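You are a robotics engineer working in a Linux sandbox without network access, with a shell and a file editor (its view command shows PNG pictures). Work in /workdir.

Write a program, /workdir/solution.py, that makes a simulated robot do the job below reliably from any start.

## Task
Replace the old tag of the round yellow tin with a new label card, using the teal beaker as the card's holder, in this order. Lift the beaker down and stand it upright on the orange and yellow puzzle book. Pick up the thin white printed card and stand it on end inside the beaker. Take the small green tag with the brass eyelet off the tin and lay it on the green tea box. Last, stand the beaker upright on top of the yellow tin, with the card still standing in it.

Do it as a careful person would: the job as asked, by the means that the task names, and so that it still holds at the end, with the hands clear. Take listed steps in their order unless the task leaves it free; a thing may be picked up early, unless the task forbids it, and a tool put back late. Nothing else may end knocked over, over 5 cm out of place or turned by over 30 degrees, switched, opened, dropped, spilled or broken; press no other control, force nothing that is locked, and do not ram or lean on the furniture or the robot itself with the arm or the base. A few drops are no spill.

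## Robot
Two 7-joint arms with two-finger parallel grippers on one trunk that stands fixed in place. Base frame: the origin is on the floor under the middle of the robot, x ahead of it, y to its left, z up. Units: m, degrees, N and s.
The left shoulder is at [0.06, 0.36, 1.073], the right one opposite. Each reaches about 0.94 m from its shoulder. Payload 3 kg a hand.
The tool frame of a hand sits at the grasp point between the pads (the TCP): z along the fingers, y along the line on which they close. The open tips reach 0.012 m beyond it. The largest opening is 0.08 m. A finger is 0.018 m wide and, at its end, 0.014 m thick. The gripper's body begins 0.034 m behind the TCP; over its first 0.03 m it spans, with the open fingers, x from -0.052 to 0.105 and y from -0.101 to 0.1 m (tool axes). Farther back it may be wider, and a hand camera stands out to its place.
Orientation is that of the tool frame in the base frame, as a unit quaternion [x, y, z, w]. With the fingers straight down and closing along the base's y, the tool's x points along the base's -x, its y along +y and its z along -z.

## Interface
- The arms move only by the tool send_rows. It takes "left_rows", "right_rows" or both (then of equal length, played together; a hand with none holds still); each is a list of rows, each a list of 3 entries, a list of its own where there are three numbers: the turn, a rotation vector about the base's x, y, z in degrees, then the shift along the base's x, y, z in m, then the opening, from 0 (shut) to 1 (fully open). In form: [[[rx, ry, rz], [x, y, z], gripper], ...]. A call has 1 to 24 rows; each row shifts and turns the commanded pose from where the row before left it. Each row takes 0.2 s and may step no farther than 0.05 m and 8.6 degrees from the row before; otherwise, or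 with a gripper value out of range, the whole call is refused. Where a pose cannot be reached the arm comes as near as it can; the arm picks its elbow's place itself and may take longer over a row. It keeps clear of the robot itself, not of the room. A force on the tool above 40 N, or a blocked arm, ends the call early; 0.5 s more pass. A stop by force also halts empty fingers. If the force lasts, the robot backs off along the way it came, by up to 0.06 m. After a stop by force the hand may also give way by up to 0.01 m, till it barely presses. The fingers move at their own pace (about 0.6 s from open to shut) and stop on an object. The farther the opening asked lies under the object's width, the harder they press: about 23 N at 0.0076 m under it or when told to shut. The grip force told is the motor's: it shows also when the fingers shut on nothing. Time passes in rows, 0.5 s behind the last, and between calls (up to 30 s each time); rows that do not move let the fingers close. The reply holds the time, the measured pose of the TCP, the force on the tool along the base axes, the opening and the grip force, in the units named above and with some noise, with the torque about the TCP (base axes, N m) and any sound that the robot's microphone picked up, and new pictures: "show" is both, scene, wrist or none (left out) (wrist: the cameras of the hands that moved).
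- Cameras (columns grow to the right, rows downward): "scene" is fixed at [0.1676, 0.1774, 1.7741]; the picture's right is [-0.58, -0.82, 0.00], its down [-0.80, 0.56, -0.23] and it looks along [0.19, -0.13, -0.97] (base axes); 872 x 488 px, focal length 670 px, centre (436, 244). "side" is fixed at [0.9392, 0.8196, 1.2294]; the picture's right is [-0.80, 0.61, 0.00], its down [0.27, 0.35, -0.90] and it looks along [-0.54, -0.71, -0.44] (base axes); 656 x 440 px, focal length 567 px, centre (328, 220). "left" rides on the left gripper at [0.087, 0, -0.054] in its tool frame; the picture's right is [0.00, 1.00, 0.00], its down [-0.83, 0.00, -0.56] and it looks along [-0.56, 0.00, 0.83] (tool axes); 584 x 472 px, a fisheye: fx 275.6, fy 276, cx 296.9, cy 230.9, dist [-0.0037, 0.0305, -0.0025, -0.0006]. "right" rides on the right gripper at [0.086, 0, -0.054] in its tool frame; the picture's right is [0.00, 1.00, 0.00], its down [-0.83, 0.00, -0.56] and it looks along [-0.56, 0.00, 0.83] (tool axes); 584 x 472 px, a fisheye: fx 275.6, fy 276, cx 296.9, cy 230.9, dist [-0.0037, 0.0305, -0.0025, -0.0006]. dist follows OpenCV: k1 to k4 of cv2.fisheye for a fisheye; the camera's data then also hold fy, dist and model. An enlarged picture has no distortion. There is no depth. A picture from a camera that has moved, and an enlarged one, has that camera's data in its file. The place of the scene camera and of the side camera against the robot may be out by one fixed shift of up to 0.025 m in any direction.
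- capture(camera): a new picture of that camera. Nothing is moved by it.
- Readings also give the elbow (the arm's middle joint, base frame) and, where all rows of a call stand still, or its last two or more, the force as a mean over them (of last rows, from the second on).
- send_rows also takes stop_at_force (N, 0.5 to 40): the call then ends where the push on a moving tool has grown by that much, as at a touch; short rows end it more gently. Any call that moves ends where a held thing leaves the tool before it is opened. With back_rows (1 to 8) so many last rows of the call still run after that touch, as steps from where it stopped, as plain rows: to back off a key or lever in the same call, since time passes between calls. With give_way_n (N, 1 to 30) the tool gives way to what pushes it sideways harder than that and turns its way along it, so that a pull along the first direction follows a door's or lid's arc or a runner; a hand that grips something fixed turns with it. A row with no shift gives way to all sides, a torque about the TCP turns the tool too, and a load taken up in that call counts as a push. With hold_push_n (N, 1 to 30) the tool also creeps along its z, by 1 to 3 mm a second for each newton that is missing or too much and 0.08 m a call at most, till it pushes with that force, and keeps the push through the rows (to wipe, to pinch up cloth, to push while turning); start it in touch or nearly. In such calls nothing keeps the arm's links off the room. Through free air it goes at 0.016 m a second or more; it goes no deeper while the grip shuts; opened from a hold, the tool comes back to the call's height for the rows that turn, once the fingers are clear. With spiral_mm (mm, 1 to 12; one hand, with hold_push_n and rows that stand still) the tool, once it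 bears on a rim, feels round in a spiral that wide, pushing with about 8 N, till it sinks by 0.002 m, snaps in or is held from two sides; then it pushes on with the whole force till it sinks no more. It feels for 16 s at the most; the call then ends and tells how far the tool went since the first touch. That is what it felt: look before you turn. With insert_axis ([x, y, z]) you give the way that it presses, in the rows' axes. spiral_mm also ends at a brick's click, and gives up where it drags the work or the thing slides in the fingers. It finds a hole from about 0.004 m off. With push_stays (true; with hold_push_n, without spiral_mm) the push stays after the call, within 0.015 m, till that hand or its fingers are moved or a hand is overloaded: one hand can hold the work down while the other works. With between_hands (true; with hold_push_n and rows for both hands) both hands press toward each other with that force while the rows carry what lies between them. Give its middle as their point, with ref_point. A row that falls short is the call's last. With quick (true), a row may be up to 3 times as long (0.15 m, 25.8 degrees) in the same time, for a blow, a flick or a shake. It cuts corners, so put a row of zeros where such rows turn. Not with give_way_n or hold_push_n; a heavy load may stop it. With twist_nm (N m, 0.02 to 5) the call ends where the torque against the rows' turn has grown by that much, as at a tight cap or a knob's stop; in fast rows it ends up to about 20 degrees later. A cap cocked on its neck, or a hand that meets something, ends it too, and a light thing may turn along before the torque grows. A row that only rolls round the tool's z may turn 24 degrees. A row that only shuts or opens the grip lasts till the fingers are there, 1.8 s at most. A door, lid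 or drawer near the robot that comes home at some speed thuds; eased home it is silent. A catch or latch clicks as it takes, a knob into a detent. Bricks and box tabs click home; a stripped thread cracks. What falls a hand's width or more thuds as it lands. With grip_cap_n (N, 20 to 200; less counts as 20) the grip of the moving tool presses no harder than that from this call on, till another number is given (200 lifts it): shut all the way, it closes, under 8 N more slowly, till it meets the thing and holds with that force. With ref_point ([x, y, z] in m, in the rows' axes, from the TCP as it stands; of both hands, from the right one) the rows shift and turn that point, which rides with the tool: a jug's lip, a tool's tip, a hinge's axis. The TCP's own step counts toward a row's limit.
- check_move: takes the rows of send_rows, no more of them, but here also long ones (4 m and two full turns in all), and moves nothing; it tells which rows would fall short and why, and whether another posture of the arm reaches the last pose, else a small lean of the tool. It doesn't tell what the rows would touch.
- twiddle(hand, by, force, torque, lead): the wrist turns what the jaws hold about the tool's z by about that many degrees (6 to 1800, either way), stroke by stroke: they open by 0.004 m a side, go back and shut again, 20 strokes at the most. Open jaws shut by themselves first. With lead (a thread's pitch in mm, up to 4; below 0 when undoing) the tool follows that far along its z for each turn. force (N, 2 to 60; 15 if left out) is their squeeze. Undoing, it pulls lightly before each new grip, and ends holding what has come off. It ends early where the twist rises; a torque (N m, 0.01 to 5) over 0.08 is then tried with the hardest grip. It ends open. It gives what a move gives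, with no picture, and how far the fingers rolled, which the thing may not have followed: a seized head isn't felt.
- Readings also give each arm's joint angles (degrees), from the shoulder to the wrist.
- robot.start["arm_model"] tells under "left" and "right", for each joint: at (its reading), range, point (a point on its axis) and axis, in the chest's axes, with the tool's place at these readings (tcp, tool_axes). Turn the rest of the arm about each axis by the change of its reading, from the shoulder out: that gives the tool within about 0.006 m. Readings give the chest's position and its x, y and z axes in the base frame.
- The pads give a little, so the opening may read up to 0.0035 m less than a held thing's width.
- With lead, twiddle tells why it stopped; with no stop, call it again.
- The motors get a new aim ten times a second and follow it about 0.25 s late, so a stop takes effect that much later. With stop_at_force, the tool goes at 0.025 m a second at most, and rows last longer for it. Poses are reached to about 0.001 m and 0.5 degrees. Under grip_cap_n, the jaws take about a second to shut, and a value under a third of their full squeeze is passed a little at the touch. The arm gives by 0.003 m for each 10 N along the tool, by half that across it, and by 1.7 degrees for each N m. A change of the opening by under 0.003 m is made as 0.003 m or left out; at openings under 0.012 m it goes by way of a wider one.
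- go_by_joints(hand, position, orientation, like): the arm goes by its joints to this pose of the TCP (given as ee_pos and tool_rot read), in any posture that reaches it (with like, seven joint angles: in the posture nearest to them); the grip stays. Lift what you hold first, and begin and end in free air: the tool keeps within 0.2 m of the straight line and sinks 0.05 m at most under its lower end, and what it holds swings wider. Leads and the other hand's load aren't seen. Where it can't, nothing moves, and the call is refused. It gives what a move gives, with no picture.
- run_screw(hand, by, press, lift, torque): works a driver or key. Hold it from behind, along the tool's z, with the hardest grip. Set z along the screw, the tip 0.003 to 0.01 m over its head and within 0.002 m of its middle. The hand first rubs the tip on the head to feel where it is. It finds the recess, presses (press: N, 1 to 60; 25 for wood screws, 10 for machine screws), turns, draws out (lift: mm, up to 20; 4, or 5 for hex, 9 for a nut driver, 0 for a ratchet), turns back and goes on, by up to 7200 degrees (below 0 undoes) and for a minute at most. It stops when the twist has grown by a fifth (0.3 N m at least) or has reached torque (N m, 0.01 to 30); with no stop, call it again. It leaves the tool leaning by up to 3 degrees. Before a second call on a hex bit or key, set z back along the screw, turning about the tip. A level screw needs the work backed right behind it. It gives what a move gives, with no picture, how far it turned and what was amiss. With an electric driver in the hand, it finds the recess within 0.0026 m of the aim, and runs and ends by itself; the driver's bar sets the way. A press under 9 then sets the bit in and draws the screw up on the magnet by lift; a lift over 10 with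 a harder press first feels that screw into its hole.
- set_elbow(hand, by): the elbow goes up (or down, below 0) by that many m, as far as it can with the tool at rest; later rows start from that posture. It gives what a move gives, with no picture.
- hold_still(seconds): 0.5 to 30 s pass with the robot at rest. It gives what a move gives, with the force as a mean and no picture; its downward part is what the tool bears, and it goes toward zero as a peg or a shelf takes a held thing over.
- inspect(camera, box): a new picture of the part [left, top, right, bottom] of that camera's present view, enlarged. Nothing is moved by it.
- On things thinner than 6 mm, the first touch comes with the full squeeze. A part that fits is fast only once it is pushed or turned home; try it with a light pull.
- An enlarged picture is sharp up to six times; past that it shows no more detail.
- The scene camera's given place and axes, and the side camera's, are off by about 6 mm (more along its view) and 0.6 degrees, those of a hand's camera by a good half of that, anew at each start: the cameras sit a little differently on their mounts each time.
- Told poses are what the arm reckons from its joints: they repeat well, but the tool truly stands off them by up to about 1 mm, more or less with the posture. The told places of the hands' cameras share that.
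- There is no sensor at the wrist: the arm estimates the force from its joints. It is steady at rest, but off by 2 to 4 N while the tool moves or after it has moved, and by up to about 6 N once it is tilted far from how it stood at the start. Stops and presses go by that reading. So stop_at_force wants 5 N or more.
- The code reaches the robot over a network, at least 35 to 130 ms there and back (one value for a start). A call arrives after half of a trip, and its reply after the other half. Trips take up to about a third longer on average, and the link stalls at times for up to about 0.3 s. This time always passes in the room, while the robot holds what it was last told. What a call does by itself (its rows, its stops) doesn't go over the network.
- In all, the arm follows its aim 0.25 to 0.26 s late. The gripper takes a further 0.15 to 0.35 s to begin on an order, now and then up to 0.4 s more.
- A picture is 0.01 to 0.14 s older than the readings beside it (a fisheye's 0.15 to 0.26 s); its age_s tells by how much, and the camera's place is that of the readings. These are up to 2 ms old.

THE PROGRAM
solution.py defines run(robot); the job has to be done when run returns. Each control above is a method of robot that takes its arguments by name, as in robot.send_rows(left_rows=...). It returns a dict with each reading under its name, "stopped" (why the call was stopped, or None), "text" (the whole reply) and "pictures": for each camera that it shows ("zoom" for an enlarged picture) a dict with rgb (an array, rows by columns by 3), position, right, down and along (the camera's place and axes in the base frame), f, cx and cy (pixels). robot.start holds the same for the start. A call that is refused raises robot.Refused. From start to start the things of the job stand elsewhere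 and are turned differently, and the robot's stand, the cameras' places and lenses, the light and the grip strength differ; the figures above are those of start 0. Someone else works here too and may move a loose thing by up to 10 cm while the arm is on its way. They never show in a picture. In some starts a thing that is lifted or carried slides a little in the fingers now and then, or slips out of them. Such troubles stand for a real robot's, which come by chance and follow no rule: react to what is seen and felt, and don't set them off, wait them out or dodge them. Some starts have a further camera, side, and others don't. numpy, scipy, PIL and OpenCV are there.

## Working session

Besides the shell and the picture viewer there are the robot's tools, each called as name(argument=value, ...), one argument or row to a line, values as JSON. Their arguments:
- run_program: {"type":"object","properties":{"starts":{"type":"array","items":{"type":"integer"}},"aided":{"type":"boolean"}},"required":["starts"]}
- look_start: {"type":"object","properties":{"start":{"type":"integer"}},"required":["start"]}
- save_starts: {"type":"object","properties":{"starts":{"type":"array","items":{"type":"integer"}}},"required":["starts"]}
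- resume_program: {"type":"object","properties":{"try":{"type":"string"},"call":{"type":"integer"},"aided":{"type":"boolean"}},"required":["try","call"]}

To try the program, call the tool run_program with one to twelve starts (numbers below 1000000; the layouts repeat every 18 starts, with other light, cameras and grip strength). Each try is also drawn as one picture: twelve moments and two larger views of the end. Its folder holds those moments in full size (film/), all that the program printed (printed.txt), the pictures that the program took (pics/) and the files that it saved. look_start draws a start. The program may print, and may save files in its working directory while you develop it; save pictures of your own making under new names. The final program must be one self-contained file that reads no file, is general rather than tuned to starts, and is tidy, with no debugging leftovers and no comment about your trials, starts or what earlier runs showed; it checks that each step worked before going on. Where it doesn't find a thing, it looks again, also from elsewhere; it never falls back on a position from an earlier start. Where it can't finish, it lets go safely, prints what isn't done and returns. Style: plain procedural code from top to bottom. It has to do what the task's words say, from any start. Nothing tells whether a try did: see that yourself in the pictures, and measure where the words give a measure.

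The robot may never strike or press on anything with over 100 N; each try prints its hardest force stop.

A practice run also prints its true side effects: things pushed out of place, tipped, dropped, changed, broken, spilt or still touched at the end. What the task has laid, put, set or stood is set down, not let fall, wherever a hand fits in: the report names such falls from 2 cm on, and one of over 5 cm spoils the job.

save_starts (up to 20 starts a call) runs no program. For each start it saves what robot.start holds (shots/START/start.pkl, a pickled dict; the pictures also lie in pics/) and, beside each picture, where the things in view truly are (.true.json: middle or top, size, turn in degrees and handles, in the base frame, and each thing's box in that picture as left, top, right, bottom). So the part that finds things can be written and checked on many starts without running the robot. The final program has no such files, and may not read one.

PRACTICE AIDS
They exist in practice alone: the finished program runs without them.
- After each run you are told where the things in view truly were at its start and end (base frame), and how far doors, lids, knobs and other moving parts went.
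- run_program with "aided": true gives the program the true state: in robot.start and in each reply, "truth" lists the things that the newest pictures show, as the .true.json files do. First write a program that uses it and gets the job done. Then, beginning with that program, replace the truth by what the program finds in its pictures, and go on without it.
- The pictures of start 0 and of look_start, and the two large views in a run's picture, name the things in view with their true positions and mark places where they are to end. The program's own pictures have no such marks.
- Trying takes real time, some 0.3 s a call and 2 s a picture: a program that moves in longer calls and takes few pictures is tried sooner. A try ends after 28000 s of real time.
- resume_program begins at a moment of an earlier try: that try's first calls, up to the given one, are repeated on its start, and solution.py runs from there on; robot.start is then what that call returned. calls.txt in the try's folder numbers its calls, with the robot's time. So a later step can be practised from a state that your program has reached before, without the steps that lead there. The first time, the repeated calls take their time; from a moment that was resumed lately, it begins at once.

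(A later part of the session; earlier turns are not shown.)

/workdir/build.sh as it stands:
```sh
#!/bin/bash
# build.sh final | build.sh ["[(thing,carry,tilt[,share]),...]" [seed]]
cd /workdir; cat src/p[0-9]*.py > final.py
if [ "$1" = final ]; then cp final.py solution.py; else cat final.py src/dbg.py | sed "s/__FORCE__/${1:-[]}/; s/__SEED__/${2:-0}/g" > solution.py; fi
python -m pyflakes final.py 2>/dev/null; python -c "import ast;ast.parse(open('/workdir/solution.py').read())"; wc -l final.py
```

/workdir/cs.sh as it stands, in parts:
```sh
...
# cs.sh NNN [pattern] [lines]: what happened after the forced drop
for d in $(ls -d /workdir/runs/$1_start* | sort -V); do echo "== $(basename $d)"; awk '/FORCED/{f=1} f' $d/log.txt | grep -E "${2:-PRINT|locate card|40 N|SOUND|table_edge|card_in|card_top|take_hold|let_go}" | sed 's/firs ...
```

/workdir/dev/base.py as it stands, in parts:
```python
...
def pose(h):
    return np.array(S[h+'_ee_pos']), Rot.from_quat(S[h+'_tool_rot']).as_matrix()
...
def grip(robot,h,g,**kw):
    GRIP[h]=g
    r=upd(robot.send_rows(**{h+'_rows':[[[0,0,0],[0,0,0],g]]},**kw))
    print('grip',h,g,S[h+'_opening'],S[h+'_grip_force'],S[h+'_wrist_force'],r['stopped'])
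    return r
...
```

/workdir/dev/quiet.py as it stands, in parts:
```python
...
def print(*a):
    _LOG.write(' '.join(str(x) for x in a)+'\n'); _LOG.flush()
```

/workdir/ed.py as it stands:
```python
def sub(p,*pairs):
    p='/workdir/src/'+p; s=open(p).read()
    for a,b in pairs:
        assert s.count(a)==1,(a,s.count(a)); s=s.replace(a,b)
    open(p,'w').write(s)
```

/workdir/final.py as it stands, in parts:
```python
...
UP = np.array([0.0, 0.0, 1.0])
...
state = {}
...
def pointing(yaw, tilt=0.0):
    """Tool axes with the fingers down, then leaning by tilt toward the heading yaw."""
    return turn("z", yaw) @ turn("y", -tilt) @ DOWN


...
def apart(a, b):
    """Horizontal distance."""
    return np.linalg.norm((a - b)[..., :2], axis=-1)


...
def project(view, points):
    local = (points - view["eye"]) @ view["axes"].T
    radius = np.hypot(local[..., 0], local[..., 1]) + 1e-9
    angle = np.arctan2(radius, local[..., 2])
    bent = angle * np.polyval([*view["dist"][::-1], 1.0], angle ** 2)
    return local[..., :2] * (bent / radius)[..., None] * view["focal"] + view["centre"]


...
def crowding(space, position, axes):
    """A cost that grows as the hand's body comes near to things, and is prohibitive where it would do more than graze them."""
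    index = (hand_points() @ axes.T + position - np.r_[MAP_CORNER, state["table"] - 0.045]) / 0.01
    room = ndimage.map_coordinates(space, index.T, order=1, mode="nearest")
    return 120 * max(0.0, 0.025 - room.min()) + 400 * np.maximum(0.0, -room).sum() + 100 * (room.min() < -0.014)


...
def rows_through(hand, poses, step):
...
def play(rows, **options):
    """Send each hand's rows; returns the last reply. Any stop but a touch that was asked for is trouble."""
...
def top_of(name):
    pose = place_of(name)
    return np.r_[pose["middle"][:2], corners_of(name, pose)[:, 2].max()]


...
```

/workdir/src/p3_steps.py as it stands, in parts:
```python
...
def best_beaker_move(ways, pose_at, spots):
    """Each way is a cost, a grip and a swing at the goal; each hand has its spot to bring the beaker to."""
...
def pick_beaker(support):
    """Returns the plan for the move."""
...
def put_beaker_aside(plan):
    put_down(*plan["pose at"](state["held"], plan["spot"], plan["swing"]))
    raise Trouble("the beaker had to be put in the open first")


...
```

```bash
cd /workdir; for s in 6 1 9 2; do grep -A1 "40 N" runs/038_start$s/log.txt | grep -v '^--' | sed -E 's/z\[[^]]*\]y\[[^]]*\]//; s/\(the readings.*//; s/the force on the tool passed its limit//' | cut -c1-190; done; ./build.sh final; python -m pyflakes solution.py; awk 'length>125' solution.py | wc -l; awk 'length>132' solution.py; grep -n "#" solution.py | grep -v -- "-----"
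```

```text
[ 334.9] STOP call 129 stopped in row 9 (left hand):  at 40 N 
[ 338.2] move left [0.3192 0.4137 0.6936]  -> False at [0.3196 0.4136 0.6939] q [-12, 34, 1, 168, 2, -22, -12] F [-0.7, -0.6, -1.2] o 0.0 3.5s
[ 355.6] STOP call 140 stopped in row 6 (left hand):  at 40 N 
[ 358.5] move left [0.3205 0.4377 0.6937]  -> False at [0.3199 0.4375 0.6939] q [-17, 34, 0, 167, 0, -21, -7] F [0.9, -0.5, -2.7] o 0.0 4.0s
[ 392.9] STOP call 160 stopped in row 10 (left hand):  at 40 N 
[ 396.4] move left [0.3224 0.5546 0.6938]  -> False at [0.3228 0.5547 0.6934] q [-32, 33, -9, 158, -23, -13, -17] F [-1.5, -1.8, -2.3] o 0.0399 3.4s
[ 339.4] STOP call 133 stopped in row 3 (right hand):  at 40 N 
[ 341.5] move right [ 0.3272 -0.061   0.6929]  -> False at [ 0.3275 -0.0605  0.6931] q [-72, -51, 137, 139, 91, 32, -150] F [-0.4, -0.8, -1.7] o 0.0 4.1s
[ 362.2] STOP call 142 stopped in row 4 (right hand):  at 40 N 
[ 364.6] move right [ 0.3348 -0.0516  0.693 ]  -> False at [ 0.3346 -0.0512  0.6927] q [-72, -52, 136, 137, 89, 33, -149] F [-0.3, -0.5, -0.8] o 0.0 3.0s
[ 509.1] STOP call 208 stopped in row 11 (left hand):  at 40 N 
[ 512.8] move left [0.3243 0.3449 0.6932]  -> False at [0.3243 0.345  0.6933] q [14, 36, -14, 167, -22, -23, 6] F [1.3, -0.1, -1.4] o 0.0 3.0s
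[ 200.7] STOP call 76 stopped in row 7 (right hand):  at 40 N 
[ 203.6] move right [ 0.4266 -0.06    0.6933]  -> False at [ 0.4263 -0.0606  0.6931] q [28, 38, 6, 134, -27, 8, 97] F [1.6, -1.7, -0.3] o 0.0 3.4s
[ 223.5] STOP call 85 stopped in row 10 (right hand):  at 40 N 
[ 226.9] move right [ 0.4609 -0.0146  0.6932]  -> False at [ 0.4615 -0.0151  0.6932] q [37, 42, 3, 125, -9, 14, 98] F [2.7, -1.7, 0.3] o 0.0 3.0s
[ 281.4] STOP call 106 stopped in row 10 (left hand):  at 40 N 
[ 284.9] move left [0.4855 0.0852 0.6933]  -> False at [0.4858 0.0856 0.6933] q [30, 40, 2, 129, -6, 11, 75] F [-1.9, -0.9, 0.2] o 0.0 2.6s
[ 202.1] STOP call 75 stopped in row 12 (right hand):  at 40 N 
[ 206.2] move right [ 0.3741 -0.0876  0.6932]  -> False at [ 0.3747 -0.0874  0.693 ] q [-82, -50, 139, 137, 88, 30, 4] F [1.0, 1.6, -1.3] o 0.0 4.1s
1389 final.py
15
            pixels = project(view, np.stack([points - gap * outward, points + gap * outward]) + (middles - middles[0])[:, None, None])
    return max(poses, key=lambda pose: pose["score"] + 0.1 * bool(last and apart(pose["middle"], last["middle"]) < 0.02), default=None)
        if plan["hand"] == failed["hand"] and all(np.allclose(*pair, atol=0.03) for pair in zip(plan["poses"][1], failed["poses"][1])):
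        return best_beaker_move([(abs(grip[0]) / 40 + abs(grip[1] - 20) / 10, grip, 0) for grip in grips], pose_to_stand_beaker, spots)
                for (swing, tilt), roll, aside in product(((0, -45), (0, -35), (180, 30), (180, 15)), (0, 14, -14), (0, 45, -45, 80, -80))]
            "cost": abs(swing) / 200 + 20 * np.linalg.norm(offset) + max(crowding(space, spot + 0.005 * UP, axes) for spot in spots)})
21:ROUNDS = 10  # how often the table is surveyed at the most
22:FOOTING = {"book": 0.04, "tin": 0.012}  # how far off their middles the beaker may stand
23:# To set a thing down: how far it may have slid in the fingers, how far beyond its place to feel for it, and by what steps.
40:ROBOT_DECK = (0.18, 0.75)  # how far ahead and how high the robot's own stand reaches
103:# Each thing is a list of convex parts round its middle, each with its colour.
114:ON_TABLE = {"book": 0.0045, "tin": 0.025, "tea box": 0.0375}  # how high their middles are
115:TAG_BASE = 0.0017  # from the middle of the tag's plate down to what it lies on
213:# Edges of an open finger in tool axes (mm): two ends, and whether it is known which side is lighter.
642:    near_goal = apart(spots, position) < 0.17  # what stands at the goal may have been moved meanwhile
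1029:        if leaning > 35 or locate(support, [look(hand)]):  # a hand that leans so far cannot see the support
1211:        if card["score"] < 0.78:  # not seen well: go by how it was taken
python3.13: No module named pyflakes
```

```bash
cd /workdir; awk 'length>124 {print FILENAME":"FNR": "$0}' src/p*.py; python - <<'E'
import ast,re
s=open('/workdir/final.py').read(); t=ast.parse(s)
for n in t.body:
    names=[n.name] if isinstance(n,(ast.FunctionDef,ast.ClassDef)) else [x.id for a in getattr(n,'targets',[]) for x in ast.walk(a) if isinstance(x,ast.Name)]
    for k in names:
        if len(re.findall(r'\b'+k+r'\b',s))<2: print('unused',k)
    if isinstance(n,ast.FunctionDef):
        st={x.id for x in ast.walk(n) if isinstance(x,ast.Name) and isinstance(x.ctx,ast.Store)}|{a.arg for a in n.args.args}
        ld={x.id for x in ast.walk(n) if isinstance(x,ast.Name) and isinstance(x.ctx,ast.Load)}
        if st-ld-{'_'}: print(n.name,st-ld-{'_'})
E
```

```text
src/p1_see.py:142:             pixels = project(view, np.stack([points - gap * outward, points + gap * outward]) + (middles - middles[0])[:, None, None])
src/p1_see.py:225:     return max(poses, key=lambda pose: pose["score"] + 0.1 * bool(last and apart(pose["middle"], last["middle"]) < 0.02), default=None)
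src/p1_see.py:284:         scores = scores + np.percentile(2 * line - np.minimum(one, other) - np.maximum(line, np.maximum(one, other)), 20, axis=1)
src/p2_move.py:33:     """A cost that grows as the hand's body comes near to things, and is prohibitive where it would do more than graze them."""
src/p2_move.py:122:         reply = state["robot"].send_rows(**{hand + "_rows": each[first:first + 24] for hand, each in rows.items()}, **options)
src/p2_move.py:205:         if plan["hand"] == failed["hand"] and all(np.allclose(*pair, atol=0.03) for pair in zip(plan["poses"][1], failed["poses"][1])):
src/p2_move.py:253:     return {"hand": hand, "from": (position, axes), "axes": axes.T @ pose["axes"], "middle": (pose["middle"] - position) @ axes}
src/p2_move.py:356:         play({hand: rows_through(hand, [(position + aside, pointing(0, tilt))], 0.04) for hand, (position, tilt) in stop.items()})
src/p3_steps.py:38:             "poses": [(grasp + 0.15 * out, axes), (grasp, axes), (goal + 0.05 * UP, goal_axes), (goal - 0.01 * UP, goal_axes)],
src/p3_steps.py:45:     """A way to stand the beaker on the support, or with none in the open; if it lies awkwardly, a way to lay it in the open."""
src/p3_steps.py:50:         return best_beaker_move([(abs(grip[0]) / 40 + abs(grip[1] - 20) / 10, grip, 0) for grip in grips], pose_to_stand_beaker, spots)
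src/p3_steps.py:53:                 for (swing, tilt), roll, aside in product(((0, -45), (0, -35), (180, 30), (180, 15)), (0, 14, -14), (0, 45, -45, 80, -80))]
src/p3_steps.py:159:             "cost": abs(swing) / 200 + 20 * np.linalg.norm(offset) + max(crowding(space, spot + 0.005 * UP, axes) for spot in spots)})
src/p3_steps.py:193:     if "book" in state["done"] and (state["card missed"] in (2, 3) or fallen and apart(card["middle"], top_of("beaker")) < 0.1):
src/p3_steps.py:349:                 "poses": [(grasp + 0.13 * UP, axes), (grasp, axes), (goal + 0.08 * UP, goal_axes), (goal - 0.01 * UP, goal_axes)],
unused run
```

```bash
cd /workdir; python - <<'E'
from ed import sub
sub('p1_see.py',
("""            pixels = project(view, np.stack([points - gap * outward, points + gap * outward]) + (middles - middles[0])[:, None, None])
""","""            pairs = np.stack([points - gap * outward, points + gap * outward])
            pixels = project(view, pairs + (middles - middles[0])[:, None, None])
"""),
("""    return max(poses, key=lambda pose: pose["score"] + 0.1 * bool(last and apart(pose["middle"], last["middle"]) < 0.02), default=None)
""","""    worth = [pose["score"] + 0.1 * bool(last and apart(pose["middle"], last["middle"]) < 0.02) for pose in poses]
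    return poses[np.argmax(worth)] if poses else None
"""),
("""        scores = scores + np.percentile(2 * line - np.minimum(one, other) - np.maximum(line, np.maximum(one, other)), 20, axis=1)
""","""        ridge = 2 * line - np.minimum(one, other) - np.maximum(line, np.maximum(one, other))
        scores = scores + np.percentile(ridge, 20, axis=1)
"""))
sub('p2_move.py',
('''"""A cost that grows as the hand's body comes near to things, and is prohibitive where it would do more than graze them."""''',
 '''"""A cost that grows as the hand's body comes near to things, and is prohibitive where it would run into them."""'''),
("""        reply = state["robot"].send_rows(**{hand + "_rows": each[first:first + 24] for hand, each in rows.items()}, **options)
""","""        batch = {hand + "_rows": each[first:first + 24] for hand, each in rows.items()}
        reply = state["robot"].send_rows(**batch, **options)
"""),
("""        if plan["hand"] == failed["hand"] and all(np.allclose(*pair, atol=0.03) for pair in zip(plan["poses"][1], failed["poses"][1])):
""","""        grasps = zip(plan["poses"][1], failed["poses"][1])
        if plan["hand"] == failed["hand"] and all(np.allclose(*pair, atol=0.03) for pair in grasps):
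"""),
("""    return {"hand": hand, "from": (position, axes), "axes": axes.T @ pose["axes"], "middle": (pose["middle"] - position) @ axes}
""","""    return {"hand": hand, "from": (position, axes),
            "axes": axes.T @ pose["axes"], "middle": (pose["middle"] - position) @ axes}
"""),
("""        play({hand: rows_through(hand, [(position + aside, pointing(0, tilt))], 0.04) for hand, (position, tilt) in stop.items()})
""","""        play({hand: rows_through(hand, [(position + aside, pointing(0, tilt))], 0.04)
              for hand, (position, tilt) in stop.items()})
"""))
sub('p3_steps.py',
("""            "poses": [(grasp + 0.15 * out, axes), (grasp, axes), (goal + 0.05 * UP, goal_axes), (goal - 0.01 * UP, goal_axes)],
""","""            "poses": [(grasp + 0.15 * out, axes), (grasp, axes),
                      (goal + 0.05 * UP, goal_axes), (goal - 0.01 * UP, goal_axes)],
"""),
('''    """A way to stand the beaker on the support, or with none in the open; if it lies awkwardly, a way to lay it in the open."""
''','''    """A way to stand the beaker on the support, or in the open if none is given.

    If it lies so that no hand can right it, a way to lay it in the open.
    """
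'''),
("""        return best_beaker_move([(abs(grip[0]) / 40 + abs(grip[1] - 20) / 10, grip, 0) for grip in grips], pose_to_stand_beaker, spots)
    with suppress(Trouble):
        ways = [(abs(roll) / 25 + abs(aside) / 100 + (45 - abs(tilt)) / 50, (swing, tilt, roll), swing + aside)
                for (swing, tilt), roll, aside in product(((0, -45), (0, -35), (180, 30), (180, 15)), (0, 14, -14), (0, 45, -45, 80, -80))]
""","""        ways = [(abs(swing) / 40 + abs(tilt - 20) / 10, (swing, tilt), 0) for swing, tilt in grips]
        return best_beaker_move(ways, pose_to_stand_beaker, spots)
    with suppress(Trouble):
        grips = product(((0, -45), (0, -35), (180, 30), (180, 15)), (0, 14, -14))
        ways = [(abs(roll) / 25 + abs(aside) / 100 + (45 - abs(tilt)) / 50, (swing, tilt, roll), swing + aside)
                for ((swing, tilt), roll), aside in product(grips, (0, 45, -45, 80, -80))]
"""),
("""            "cost": abs(swing) / 200 + 20 * np.linalg.norm(offset) + max(crowding(space, spot + 0.005 * UP, axes) for spot in spots)})
""","""            "cost": abs(swing) / 200 + 20 * np.linalg.norm(offset)
            + max(crowding(space, spot + 0.005 * UP, axes) for spot in spots)})
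"""),
("""    if "book" in state["done"] and (state["card missed"] in (2, 3) or fallen and apart(card["middle"], top_of("beaker")) < 0.1):
        put_beaker_aside(pick_beaker(None))
""","""    if "book" in state["done"]:
        if state["card missed"] in (2, 3) or fallen and apart(card["middle"], top_of("beaker")) < 0.1:
            put_beaker_aside(pick_beaker(None))
"""),
("""                "poses": [(grasp + 0.13 * UP, axes), (grasp, axes), (goal + 0.08 * UP, goal_axes), (goal - 0.01 * UP, goal_axes)],
""","""                "poses": [(grasp + 0.13 * UP, axes), (grasp, axes),
                          (goal + 0.08 * UP, goal_axes), (goal - 0.01 * UP, goal_axes)],
"""))
E
./build.sh final; cmp final.py solution.py; grep -nE "truth|open\(|pickle|import" solution.py
```

```text
1405 final.py
7:from contextlib import suppress
8:from itertools import product
10:import cv2
11:import numpy as np
12:from scipy import ndimage, optimize
13:from scipy.spatial.transform import Rotation
```

run_program(
  starts=[100,101,102,103,104,105,106,107,108,109,110,111],
)

```text
start 100: the program ran to its end; ended at 342 s after 159 calls; force stops 0; side effects: none; picture: runs/039_start100/film.png
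truly, at the start (base frame, m): picnic beaker middle [0.48, 0.345, 0.755], turned -90.0 degrees; puzzle book middle [0.373, -0.324, 0.634], turned -82.0 degrees; code card middle [0.53, 0.125, 0.76], turned -90.0 degrees; tarp tab with an open eyelet middle [0.745, 0.151, 0.687], turned -90.0 degrees; tea box middle [0.48, 0.345, 0.667], turned -90.0 degrees; mint tin middle [0.745, 0.151, 0.655], turned -90.0 degrees; fan rotor middle [0.821, -0.319, 0.996], turned to 0.0 degrees (shut 0.0, open 360.0); speaker key middle [0.762, -0.065, 0.716], slid to -0.0 (shut 0.0, open 0.003); cordless fan middle [0.822, -0.313, 0.867], turned -98.0 degrees; portable speaker middle [0.762, -0.065, 0.672], turned -98.0 degrees; candles box middle [0.53, 0.125, 0.695], turned -90.0 degrees; fan speed key middle [0.764, -0.26, 0.667], slid to -0.0 (shut 0.0, open 0.003)
truly, at the end (base frame, m): picnic beaker middle [0.746, 0.151, 0.73], turned -124.0 degrees; puzzle book middle [0.373, -0.324, 0.634], turned -82.0 degrees; code card middle [0.745, 0.15, 0.747], turned -151.0 degrees; tarp tab with an open eyelet middle [0.482, 0.344, 0.712], turned -87.0 degrees; tea box middle [0.48, 0.345, 0.667], turned -90.0 degrees; mint tin middle [0.745, 0.151, 0.655], turned -90.0 degrees
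truly, parts that move: fan rotor turns from 0 (shut) to 360 (open) degrees: 0 at the start, 0 to 0 on the way, 0 at the end; speaker key slides from 0 (shut) to 3 (open) mm: -0 at the start, -0 to -0 on the way, -0 at the end; fan speed key slides from 0 (shut) to 3 (open) mm: -0 at the start, -0 to -0 on the way, -0 at the end
Trouble: the beaker found no footing on the book

start 101: the program ran to its end; ended at 243 s after 113 calls; force stops 0; side effects: none; picture: runs/039_start101/film.png
truly, at the start (base frame, m): picnic beaker middle [0.48, 0.345, 0.755], turned -90.0 degrees; puzzle book middle [0.373, -0.324, 0.634], turned -82.0 degrees; code card middle [0.53, 0.125, 0.76], turned -90.0 degrees; tarp tab with an open eyelet middle [0.745, 0.151, 0.687], turned -90.0 degrees; tea box middle [0.48, 0.345, 0.667], turned -90.0 degrees; mint tin middle [0.745, 0.151, 0.655], turned -90.0 degrees; fan rotor middle [0.821, -0.319, 0.996], turned to 0.0 degrees (shut 0.0, open 360.0); cordless fan middle [0.822, -0.313, 0.867], turned -98.0 degrees; speaker key middle [0.762, -0.065, 0.716], slid to -0.0 (shut 0.0, open 0.003); candles box middle [0.53, 0.125, 0.695], turned -90.0 degrees
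truly, at the end (base frame, m): picnic beaker middle [0.746, 0.151, 0.73], turned -105.0 degrees; puzzle book middle [0.373, -0.324, 0.634], turned -82.0 degrees; code card middle [0.746, 0.151, 0.735], turned -148.0 degrees; tarp tab with an open eyelet middle [0.481, 0.344, 0.712], turned -90.0 degrees; tea box middle [0.48, 0.345, 0.667], turned -90.0 degrees; mint tin middle [0.745, 0.151, 0.655], turned -90.0 degrees
truly, parts that move: fan rotor turns from 0 (shut) to 360 (open) degrees: 0 at the start, 0 to 0 on the way, 0 at the end; speaker key slides from 0 (shut) to 3 (open) mm: -0 at the start, -0 to -0 on the way, -0 at the end; fan speed key slides from 0 (shut) to 3 (open) mm: -0 at the start, -0 to -0 on the way, -0 at the end

start 102: the program ran to its end; ended at 250 s after 114 calls; force stops 0; side effects: none; picture: runs/039_start102/film.png
truly, at the start (base frame, m): picnic beaker middle [0.48, 0.345, 0.755], turned -90.0 degrees; puzzle book middle [0.373, -0.324, 0.634], turned -82.0 degrees; code card middle [0.53, 0.125, 0.76], turned -90.0 degrees; tarp tab with an open eyelet middle [0.745, 0.151, 0.687], turned -90.0 degrees; tea box middle [0.48, 0.345, 0.667], turned -90.0 degrees; mint tin middle [0.745, 0.151, 0.655], turned -90.0 degrees; candles box middle [0.53, 0.125, 0.695], turned -90.0 degrees; card box middle [0.294, 0.043, 0.662], turned -115.0 degrees; snack packet middle [0.456, -0.155, 0.64], turned -65.0 degrees
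truly, at the end (base frame, m): picnic beaker middle [0.747, 0.15, 0.73], turned -105.0 degrees; puzzle book middle [0.373, -0.324, 0.634], turned -82.0 degrees; code card middle [0.747, 0.149, 0.735], turned -74.0 degrees; tarp tab with an open eyelet middle [0.48, 0.346, 0.712], turned 0.0 degrees; tea box middle [0.48, 0.345, 0.667], turned -90.0 degrees; mint tin middle [0.745, 0.151, 0.655], turned -90.0 degrees
truly, parts that move: fan rotor turns from 0 (shut) to 360 (open) degrees: 0 at the start, 0 to 0 on the way, 0 at the end; fan speed key slides from 0 (shut) to 3 (open) mm: -0 at the start, -0 to -0 on the way, -0 at the end; speaker key slides from 0 (shut) to 3 (open) mm: -0 at the start, -0 to -0 on the way, -0 at the end

start 103: the program ran to its end; ended at 249 s after 113 calls; force stops 0; side effects: none; picture: runs/039_start103/film.png
truly, at the start (base frame, m): picnic beaker middle [0.48, 0.395, 0.755], turned -90.0 degrees; puzzle book middle [0.373, -0.274, 0.634], turned -82.0 degrees; code card middle [0.53, 0.175, 0.76], turned -90.0 degrees; tarp tab with an open eyelet middle [0.745, 0.201, 0.687], turned -90.0 degrees; tea box middle [0.48, 0.395, 0.667], turned -90.0 degrees; mint tin middle [0.745, 0.201, 0.655], turned -90.0 degrees; fan rotor middle [0.821, -0.269, 0.996], turned to 0.0 degrees (shut 0.0, open 360.0); cordless fan middle [0.822, -0.263, 0.867], turned -98.0 degrees
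truly, at the end (base frame, m): picnic beaker middle [0.747, 0.202, 0.73], turned -107.0 degrees; puzzle book middle [0.373, -0.274, 0.634], turned -82.0 degrees; code card middle [0.747, 0.201, 0.735], turned -71.0 degrees; tarp tab with an open eyelet middle [0.481, 0.396, 0.712], turned -90.0 degrees; tea box middle [0.48, 0.395, 0.667], turned -90.0 degrees; mint tin middle [0.745, 0.201, 0.655], turned -90.0 degrees
truly, parts that move: fan rotor turns from 0 (shut) to 360 (open) degrees: 0 at the start, 0 to 0 on the way, 0 at the end; fan speed key slides from 0 (shut) to 3 (open) mm: -0 at the start, -0 to -0 on the way, -0 at the end; speaker key slides from 0 (shut) to 3 (open) mm: -0 at the start, -0 to -0 on the way, -0 at the end

start 104: the program ran to its end; ended at 248 s after 114 calls; force stops 0; side effects: none; picture: runs/039_start104/film.png
truly, at the start (base frame, m): picnic beaker middle [0.48, 0.345, 0.755], turned -90.0 degrees; puzzle book middle [0.373, -0.324, 0.634], turned -82.0 degrees; code card middle [0.53, 0.125, 0.76], turned -90.0 degrees; tarp tab with an open eyelet middle [0.745, 0.151, 0.687], turned -90.0 degrees; tea box middle [0.48, 0.345, 0.667], turned -90.0 degrees; mint tin middle [0.745, 0.151, 0.655], turned -90.0 degrees; candles box middle [0.53, 0.125, 0.695], turned -90.0 degrees; card box middle [0.294, 0.043, 0.662], turned -115.0 degrees
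truly, at the end (base frame, m): picnic beaker middle [0.746, 0.151, 0.73], turned -105.0 degrees; puzzle book middle [0.373, -0.324, 0.634], turned -82.0 degrees; code card middle [0.746, 0.152, 0.735], turned 60.0 degrees; tarp tab with an open eyelet middle [0.481, 0.348, 0.712], turned 0.0 degrees; tea box middle [0.48, 0.345, 0.667], turned -90.0 degrees; mint tin middle [0.745, 0.151, 0.655], turned -90.0 degrees
truly, parts that move: fan rotor turns from 0 (shut) to 360 (open) degrees: 0 at the start, 0 to 0 on the way, 0 at the end; fan speed key slides from 0 (shut) to 3 (open) mm: -0 at the start, -0 to -0 on the way, -0 at the end; speaker key slides from 0 (shut) to 3 (open) mm: -0 at the start, -0 to -0 on the way, -0 at the end

start 105: the program ran to its end; ended at 247 s after 114 calls; force stops 0; side effects: none; picture: runs/039_start105/film.png
truly, at the start (base frame, m): picnic beaker middle [0.48, 0.345, 0.755], turned -90.0 degrees; puzzle book middle [0.373, -0.324, 0.634], turned -82.0 degrees; code card middle [0.53, 0.125, 0.76], turned -90.0 degrees; tarp tab with an open eyelet middle [0.745, 0.151, 0.687], turned -90.0 degrees; tea box middle [0.48, 0.345, 0.667], turned -90.0 degrees; mint tin middle [0.745, 0.151, 0.655], turned -90.0 degrees; fan rotor middle [0.821, -0.319, 0.996], turned to 0.0 degrees (shut 0.0, open 360.0); cordless fan middle [0.822, -0.313, 0.867], turned -98.0 degrees; speaker key middle [0.762, -0.065, 0.716], slid to -0.0 (shut 0.0, open 0.003); portable speaker middle [0.762, -0.065, 0.672], turned -98.0 degrees; candles box middle [0.53, 0.125, 0.695], turned -90.0 degrees; snack packet middle [0.456, -0.155, 0.64], turned -65.0 degrees; leather handbag middle [0.612, -0.342, 0.717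], turned -140.0 degrees; fan speed key middle [0.764, -0.26, 0.667], slid to -0.0 (shut 0.0, open 0.003)
truly, at the end (base frame, m): picnic beaker middle [0.746, 0.15, 0.73], turned -105.0 degrees; puzzle book middle [0.373, -0.324, 0.634], turned -82.0 degrees; code card middle [0.746, 0.151, 0.735], turned 99.0 degrees; tarp tab with an open eyelet middle [0.481, 0.345, 0.712], turned -90.0 degrees; tea box middle [0.48, 0.345, 0.667], turned -90.0 degrees; mint tin middle [0.745, 0.151, 0.655], turned -90.0 degrees
truly, parts that move: fan rotor turns from 0 (shut) to 360 (open) degrees: 0 at the start, 0 to 0 on the way, 0 at the end; speaker key slides from 0 (shut) to 3 (open) mm: -0 at the start, -0 to -0 on the way, -0 at the end; fan speed key slides from 0 (shut) to 3 (open) mm: -0 at the start, -0 to -0 on the way, -0 at the end

start 106: the program ran to its end; ended at 263 s after 114 calls; force stops 0; side effects: none; picture: runs/039_start106/film.png
truly, at the start (base frame, m): picnic beaker middle [0.53, 0.295, 0.755], turned -90.0 degrees; puzzle book middle [0.423, -0.374, 0.634], turned -82.0 degrees; code card middle [0.58, 0.075, 0.76], turned -90.0 degrees; tarp tab with an open eyelet middle [0.795, 0.101, 0.687], turned -90.0 degrees; tea box middle [0.53, 0.295, 0.667], turned -90.0 degrees; mint tin middle [0.795, 0.101, 0.655], turned -90.0 degrees; fan rotor middle [0.871, -0.369, 0.996], turned to 0.0 degrees (shut 0.0, open 360.0); cordless fan middle [0.872, -0.364, 0.867], turned -98.0 degrees; speaker key middle [0.812, -0.116, 0.716], slid to -0.0 (shut 0.0, open 0.003); leather handbag middle [0.662, -0.393, 0.717], turned -140.0 degrees; snack packet middle [0.506, -0.205, 0.64], turned -65.0 degrees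; portable speaker middle [0.812, -0.116, 0.672], turned -98.0 degrees; candles box middle [0.58, 0.075, 0.695], turned -90.0 degrees
truly, at the end (base frame, m): picnic beaker middle [0.796, 0.101, 0.73], turned -102.0 degrees; puzzle book middle [0.423, -0.374, 0.634], turned -82.0 degrees; code card middle [0.796, 0.101, 0.746], turned 84.0 degrees; tarp tab with an open eyelet middle [0.532, 0.295, 0.712], turned -90.0 degrees; tea box middle [0.531, 0.295, 0.667], turned -90.0 degrees; mint tin middle [0.795, 0.101, 0.655], turned -90.0 degrees
truly, parts that move: fan rotor turns from 0 (shut) to 360 (open) degrees: 0 at the start, 0 to 0 on the way, 0 at the end; speaker key slides from 0 (shut) to 3 (open) mm: -0 at the start, -0 to -0 on the way, -0 at the end; fan speed key slides from 0 (shut) to 3 (open) mm: -0 at the start, -0 to -0 on the way, -0 at the end

start 107: the program ran to its end; ended at 246 s after 114 calls; force stops 0; side effects: none; picture: runs/039_start107/film.png
truly, at the start (base frame, m): picnic beaker middle [0.48, 0.345, 0.755], turned -90.0 degrees; puzzle book middle [0.373, -0.324, 0.634], turned -82.0 degrees; code card middle [0.53, 0.125, 0.76], turned -90.0 degrees; tarp tab with an open eyelet middle [0.745, 0.151, 0.687], turned -90.0 degrees; tea box middle [0.48, 0.345, 0.667], turned -90.0 degrees; mint tin middle [0.745, 0.151, 0.655], turned -90.0 degrees; fan rotor middle [0.821, -0.319, 0.996], turned to 0.0 degrees (shut 0.0, open 360.0); cordless fan middle [0.822, -0.314, 0.867], turned -98.0 degrees; speaker key middle [0.762, -0.066, 0.716], slid to -0.0 (shut 0.0, open 0.003); candles box middle [0.53, 0.125, 0.695], turned -90.0 degrees
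truly, at the end (base frame, m): picnic beaker middle [0.747, 0.15, 0.73], turned -105.0 degrees; puzzle book middle [0.373, -0.324, 0.634], turned -82.0 degrees; code card middle [0.747, 0.151, 0.735], turned 69.0 degrees; tarp tab with an open eyelet middle [0.481, 0.349, 0.712], turned 0.0 degrees; tea box middle [0.48, 0.345, 0.667], turned -90.0 degrees; mint tin middle [0.745, 0.151, 0.655], turned -90.0 degrees
truly, parts that move: fan rotor turns from 0 (shut) to 360 (open) degrees: 0 at the start, 0 to 0 on the way, 0 at the end; speaker key slides from 0 (shut) to 3 (open) mm: -0 at the start, -0 to -0 on the way, -0 at the end; fan speed key slides from 0 (shut) to 3 (open) mm: -0 at the start, -0 to -0 on the way, -0 at the end

start 108: the program ran to its end; ended at 244 s after 115 calls; force stops 0; side effects: none; picture: runs/039_start108/film.png
truly, at the start (base frame, m): picnic beaker middle [0.48, 0.445, 0.755], turned -90.0 degrees; puzzle book middle [0.373, -0.224, 0.634], turned -82.0 degrees; code card middle [0.53, 0.225, 0.76], turned -90.0 degrees; tarp tab with an open eyelet middle [0.745, 0.251, 0.687], turned -90.0 degrees; tea box middle [0.48, 0.445, 0.667], turned -90.0 degrees; mint tin middle [0.745, 0.251, 0.655], turned -90.0 degrees; fan rotor middle [0.821, -0.219, 0.996], turned to 0.0 degrees (shut 0.0, open 360.0); cordless fan middle [0.822, -0.213, 0.867], turned -98.0 degrees; speaker key middle [0.762, 0.035, 0.716], slid to -0.0 (shut 0.0, open 0.003); candles box middle [0.53, 0.225, 0.695], turned -90.0 degrees; portable speaker middle [0.762, 0.035, 0.672], turned -98.0 degrees
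truly, at the end (base frame, m): picnic beaker middle [0.747, 0.251, 0.73], turned -112.0 degrees; puzzle book middle [0.373, -0.224, 0.634], turned -82.0 degrees; code card middle [0.747, 0.251, 0.747], turned -71.0 degrees; tarp tab with an open eyelet middle [0.481, 0.447, 0.712], turned -90.0 degrees; tea box middle [0.48, 0.445, 0.667], turned -90.0 degrees; mint tin middle [0.745, 0.251, 0.655], turned -90.0 degrees
truly, parts that move: fan rotor turns from 0 (shut) to 360 (open) degrees: 0 at the start, 0 to 0 on the way, 0 at the end; speaker key slides from 0 (shut) to 3 (open) mm: -0 at the start, -0 to -0 on the way, -0 at the end; fan speed key slides from 0 (shut) to 3 (open) mm: -0 at the start, -0 to -0 on the way, -0 at the end

start 109: the program ran to its end; ended at 248 s after 113 calls; force stops 0; side effects: none; picture: runs/039_start109/film.png
truly, at the start (base frame, m): picnic beaker middle [0.48, 0.345, 0.755], turned -90.0 degrees; puzzle book middle [0.373, -0.324, 0.634], turned -82.0 degrees; code card middle [0.53, 0.125, 0.76], turned -90.0 degrees; tarp tab with an open eyelet middle [0.745, 0.151, 0.687], turned -90.0 degrees; tea box middle [0.48, 0.345, 0.667], turned -90.0 degrees; mint tin middle [0.745, 0.151, 0.655], turned -90.0 degrees; candles box middle [0.53, 0.125, 0.695], turned -90.0 degrees; snack packet middle [0.456, -0.155, 0.64], turned -65.0 degrees; fan rotor middle [0.821, -0.319, 0.996], turned to 0.0 degrees (shut 0.0, open 360.0); speaker key middle [0.762, -0.066, 0.716], slid to -0.0 (shut 0.0, open 0.003); card box middle [0.294, 0.043, 0.662], turned -115.0 degrees; cordless fan middle [0.822, -0.314, 0.867], turned -98.0 degrees; leather handbag middle [0.612, -0.343, 0.717], turned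 -140.0 degrees
truly, at the end (base frame, m): picnic beaker middle [0.746, 0.151, 0.73], turned -105.0 degrees; puzzle book middle [0.373, -0.324, 0.634], turned -82.0 degrees; code card middle [0.746, 0.15, 0.735], turned -80.0 degrees; tarp tab with an open eyelet middle [0.481, 0.347, 0.712], turned -90.0 degrees; tea box middle [0.48, 0.345, 0.667], turned -90.0 degrees; mint tin middle [0.745, 0.151, 0.655], turned -90.0 degrees
truly, parts that move: fan rotor turns from 0 (shut) to 360 (open) degrees: 0 at the start, 0 to 0 on the way, 0 at the end; speaker key slides from 0 (shut) to 3 (open) mm: -0 at the start, -0 to -0 on the way, -0 at the end; fan speed key slides from 0 (shut) to 3 (open) mm: -0 at the start, -0 to -0 on the way, -0 at the end

start 110: the program ran to its end; ended at 250 s after 114 calls; force stops 0; side effects: none; picture: runs/039_start110/film.png
truly, at the start (base frame, m): picnic beaker middle [0.48, 0.345, 0.755], turned -90.0 degrees; puzzle book middle [0.373, -0.324, 0.634], turned -82.0 degrees; code card middle [0.53, 0.125, 0.76], turned -90.0 degrees; tarp tab with an open eyelet middle [0.745, 0.151, 0.687], turned -90.0 degrees; tea box middle [0.48, 0.345, 0.667], turned -90.0 degrees; mint tin middle [0.745, 0.151, 0.655], turned -90.0 degrees; fan rotor middle [0.821, -0.319, 0.996], turned to 0.0 degrees (shut 0.0, open 360.0); cordless fan middle [0.822, -0.313, 0.867], turned -98.0 degrees; speaker key middle [0.762, -0.065, 0.716], slid to -0.0 (shut 0.0, open 0.003); portable speaker middle [0.762, -0.065, 0.672], turned -98.0 degrees; candles box middle [0.53, 0.125, 0.695], turned -90.0 degrees
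truly, at the end (base frame, m): picnic beaker middle [0.746, 0.151, 0.73], turned -105.0 degrees; puzzle book middle [0.373, -0.324, 0.634], turned -82.0 degrees; code card middle [0.746, 0.152, 0.735], turned 101.0 degrees; tarp tab with an open eyelet middle [0.481, 0.35, 0.712], turned -1.0 degrees; tea box middle [0.48, 0.345, 0.667], turned -90.0 degrees; mint tin middle [0.745, 0.151, 0.655], turned -90.0 degrees
truly, parts that move: fan rotor turns from 0 (shut) to 360 (open) degrees: 0 at the start, 0 to 0 on the way, 0 at the end; speaker key slides from 0 (shut) to 3 (open) mm: -0 at the start, -0 to -0 on the way, -0 at the end; fan speed key slides from 0 (shut) to 3 (open) mm: -0 at the start, -0 to -0 on the way, -0 at the end

start 111: the program ran to its end; ended at 258 s after 113 calls; force stops 0; side effects: none; picture: runs/039_start111/film.png
truly, at the start (base frame, m): picnic beaker middle [0.48, 0.345, 0.755], turned -90.0 degrees; puzzle book middle [0.373, -0.324, 0.634], turned -82.0 degrees; code card middle [0.53, 0.125, 0.76], turned -90.0 degrees; tarp tab with an open eyelet middle [0.745, 0.151, 0.687], turned -90.0 degrees; tea box middle [0.48, 0.345, 0.667], turned -90.0 degrees; mint tin middle [0.745, 0.151, 0.655], turned -90.0 degrees; candles box middle [0.53, 0.125, 0.695], turned -90.0 degrees; speaker key middle [0.762, -0.066, 0.716], slid to -0.0 (shut 0.0, open 0.003); fan rotor middle [0.821, -0.319, 0.996], turned to 0.0 degrees (shut 0.0, open 360.0); cordless fan middle [0.822, -0.314, 0.867], turned -98.0 degrees; snack packet middle [0.456, -0.155, 0.64], turned -65.0 degrees; portable speaker middle [0.762, -0.066, 0.672], turned -98.0 degrees
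truly, at the end (base frame, m): picnic beaker middle [0.746, 0.151, 0.73], turned -105.0 degrees; puzzle book middle [0.373, -0.324, 0.634], turned -82.0 degrees; code card middle [0.746, 0.151, 0.735], turned -68.0 degrees; tarp tab with an open eyelet middle [0.482, 0.345, 0.712], turned -87.0 degrees; tea box middle [0.48, 0.345, 0.667], turned -90.0 degrees; mint tin middle [0.745, 0.151, 0.655], turned -90.0 degrees
truly, parts that move: speaker key slides from 0 (shut) to 3 (open) mm: -0 at the start, -0 to -0 on the way, -0 at the end; fan rotor turns from 0 (shut) to 360 (open) degrees: 0 at the start, 0 to 0 on the way, 0 at the end; fan speed key slides from 0 (shut) to 3 (open) mm: -0 at the start, -0 to -0 on the way, -0 at the end
```

View /workdir/runs/039_start100/film.png

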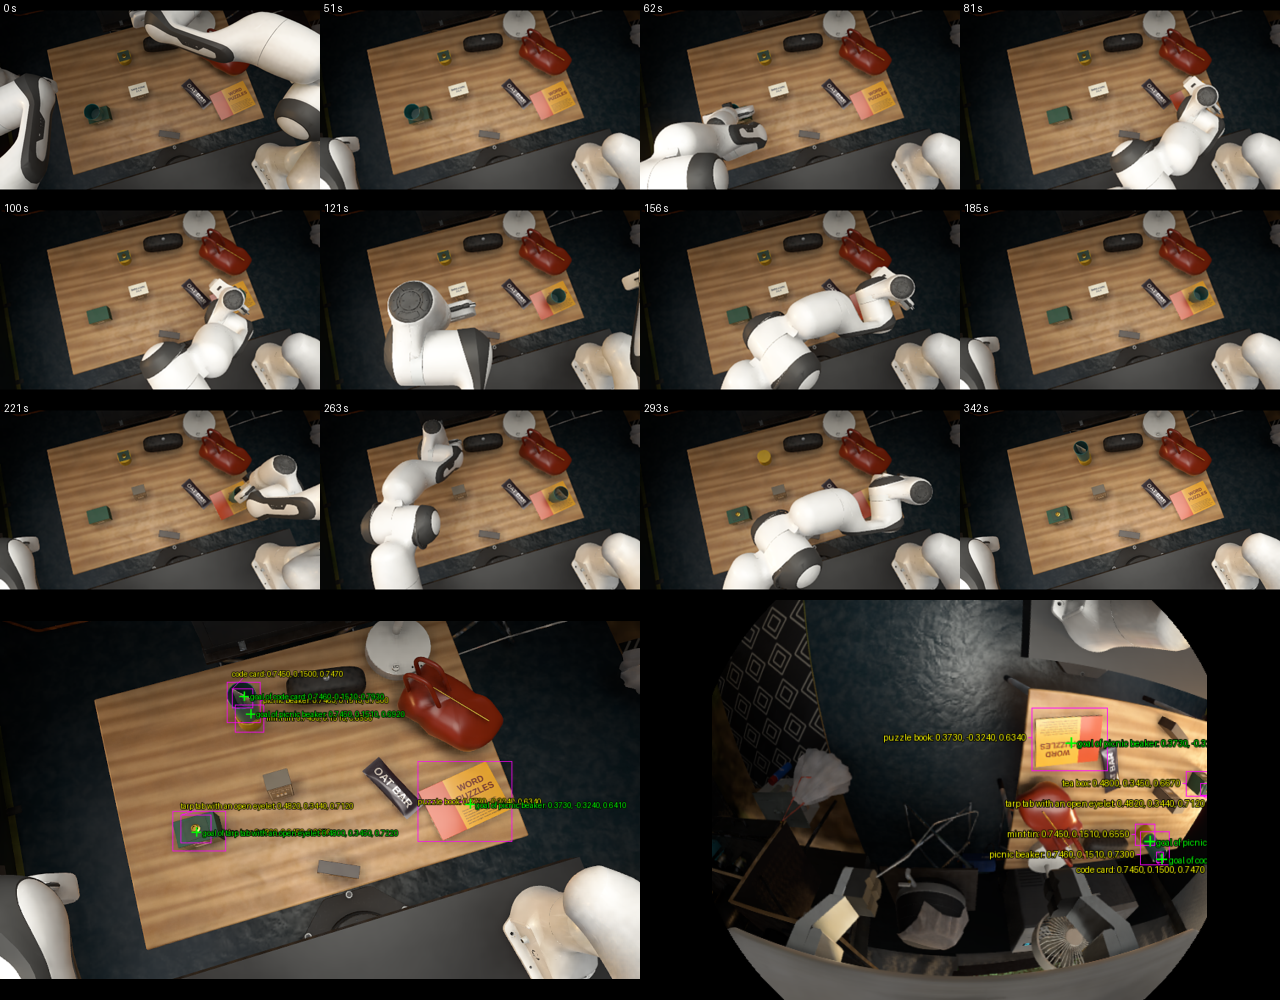

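```bash
cd /workdir; ls runs/039_start100/pics | head -40; sed -n 15,60p runs/039_start100/calls.txt | tr '\n' ';'; ./build.sh
```

```text
000_left.json
000_left.png
000_right.json
000_right.png
000_scene.json
000_scene.png
000_side.json
000_side.png
005_left.json
005_left.png
005_right.json
005_right.png
007_left.json
007_left.png
007_right.json
007_right.png
010_left.json
010_left.png
010_right.json
010_right.png
018_left.json
018_left.png
021_left.json
021_left.png
030_left.json
030_left.png
036_left.json
036_left.png
042_left.json
042_left.png
048_left.json
048_left.png
061_left.json
061_left.png
061_right.json
061_right.png
064_left.json
064_left.png
064_right.json
064_right.png
15 55.5 s send_rows;16 57.1 s send_rows;17 58.3 s send_rows;18 59.3 s send_rows;19 62.3 s send_rows;20 63.9 s send_rows;21 64.8 s send_rows;22 70.1 s send_rows;23 71.3 s send_rows;24 72.5 s send_rows;25 74.5 s send_rows;26 75.7 s send_rows;27 77.0 s send_rows;28 78.0 s send_rows;29 79.2 s send_rows;30 81.2 s send_rows;31 82.4 s send_rows;32 83.7 s send_rows;33 84.7 s send_rows;34 85.8 s send_rows;35 87.8 s send_rows;36 89.1 s send_rows;37 90.4 s send_rows;38 91.3 s send_rows;39 92.5 s send_rows;40 94.5 s send_rows;41 95.8 s send_rows;42 97.0 s send_rows;43 98.5 s send_rows;44 99.7 s send_rows;45 101.0 s send_rows;46 102.8 s send_rows;47 106.5 s go_by_joints;48 110.5 s send_rows;49 111.6 s send_rows;50 114.6 s send_rows;51 116.5 s send_rows;52 119.7 s send_rows;53 120.9 s send_rows;54 122.6 s go_by_joints;55 124.1 s go_by_joints;56 148.0 s check_move;57 148.7 s send_rows;58 154.2 s send_rows;59 156.3 s send_rows;60 157.5 s send_rows;1405 final.py
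```

run_program(
  starts=[100],
  aided=true,
)

```text
start 100: the program ran to its end; ended at 312 s after 139 calls; force stops 0; side effects: none; picture: runs/040_start100/film.png
truly, at the start (base frame, m): picnic beaker middle [0.48, 0.345, 0.755], turned -90.0 degrees; puzzle book middle [0.373, -0.324, 0.634], turned -82.0 degrees; code card middle [0.53, 0.125, 0.76], turned -90.0 degrees; tarp tab with an open eyelet middle [0.745, 0.151, 0.687], turned -90.0 degrees; tea box middle [0.48, 0.345, 0.667], turned -90.0 degrees; mint tin middle [0.745, 0.151, 0.655], turned -90.0 degrees; fan rotor middle [0.821, -0.319, 0.996], turned to 0.0 degrees (shut 0.0, open 360.0); speaker key middle [0.762, -0.065, 0.716], slid to -0.0 (shut 0.0, open 0.003); cordless fan middle [0.822, -0.313, 0.867], turned -98.0 degrees; portable speaker middle [0.762, -0.065, 0.672], turned -98.0 degrees; candles box middle [0.53, 0.125, 0.695], turned -90.0 degrees; fan speed key middle [0.764, -0.26, 0.667], slid to -0.0 (shut 0.0, open 0.003)
truly, at the end (base frame, m): picnic beaker middle [0.746, 0.151, 0.73], turned -105.0 degrees; puzzle book middle [0.373, -0.324, 0.634], turned -82.0 degrees; code card middle [0.746, 0.151, 0.735], turned -20.0 degrees; tarp tab with an open eyelet middle [0.48, 0.344, 0.712], turned -84.0 degrees; tea box middle [0.48, 0.345, 0.667], turned -90.0 degrees; mint tin middle [0.745, 0.151, 0.655], turned -90.0 degrees
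truly, parts that move: fan rotor turns from 0 (shut) to 360 (open) degrees: 0 at the start, 0 to 0 on the way, 0 at the end; speaker key slides from 0 (shut) to 3 (open) mm: -0 at the start, -0 to -0 on the way, -0 at the end; fan speed key slides from 0 (shut) to 3 (open) mm: -0 at the start, -0 to -0 on the way, -0 at the end
Trouble: the tag is no longer in the fingers
```

```bash
cd /workdir; ./build.sh final; ls runs/039_start100/pics | grep png | tr '\n' ' '; cat runs/039_start100/pics/030_left.json | head -c 600; echo; sed -n 14,50p runs/039_start100/calls.txt | tr '\n' ';'; python - <<'E'
from PIL import Image
import glob
fs=[f'runs/039_start100/pics/{n}_left.png' for n in ('021','030','036','042','048')]+sorted(glob.glob('runs/039_start101/pics/0[23]*_left.png'))[1:2]
print(fs)
M=Image.new('RGB',(584*3,472*2))
for k,f in enumerate(fs): M.paste(Image.open(f),(k%3*584,k//3*472))
M.resize((1500,808)).save('v/b.png')
E
```

```text
1405 final.py
000_left.png 000_right.png 000_scene.png 000_side.png 005_left.png 005_right.png 007_left.png 007_right.png 010_left.png 010_right.png 018_left.png 021_left.png 030_left.png 036_left.png 042_left.png 048_left.png 061_left.png 061_right.png 064_left.png 064_right.png 066_left.png 066_right.png 076_left.png 078_left.png 085_left.png 092_left.png 100_right.png 105_right.png 121_right.png 123_left.png 130_right.png 139_left.png 141_left.png 148_left.png 154_left.png 163_left.png 165_left.png 172_left.png 177_left.png 182_left.png 182_right.png 184_left.png 184_right.png 186_left.png 186_right.png {"position": [0.3301, -0.2338, 0.7933], "right": [0.9127, 0.4087, 0.0046], "down": [0.2363, -0.5368, 0.8099], "along": [0.3335, -0.7382, -0.5865], "f": 275.6, "cx": 296.9, "cy": 230.9, "fy": 276.0, "dist": [-0.0037, 0.0305, -0.0025, -0.0006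], "model": "fisheye", "age_s": 0.2}
14 54.3 s send_rows;15 55.5 s send_rows;16 57.1 s send_rows;17 58.3 s send_rows;18 59.3 s send_rows;19 62.3 s send_rows;20 63.9 s send_rows;21 64.8 s send_rows;22 70.1 s send_rows;23 71.3 s send_rows;24 72.5 s send_rows;25 74.5 s send_rows;26 75.7 s send_rows;27 77.0 s send_rows;28 78.0 s send_rows;29 79.2 s send_rows;30 81.2 s send_rows;31 82.4 s send_rows;32 83.7 s send_rows;33 84.7 s send_rows;34 85.8 s send_rows;35 87.8 s send_rows;36 89.1 s send_rows;37 90.4 s send_rows;38 91.3 s send_rows;39 92.5 s send_rows;40 94.5 s send_rows;41 95.8 s send_rows;42 97.0 s send_rows;43 98.5 s send_rows;44 99.7 s send_rows;45 101.0 s send_rows;46 102.8 s send_rows;47 106.5 s go_by_joints;48 110.5 s send_rows;49 111.6 s send_rows;50 114.6 s send_rows;['runs/039_start100/pics/021_left.png', 'runs/039_start100/pics/030_left.png', 'runs/039_start100/pics/036_left.png', 'runs/039_start100/pics/042_left.png', 'runs/039_start100/pics/048_left.png', 'runs/039_start101/pics/030_left.png']
```

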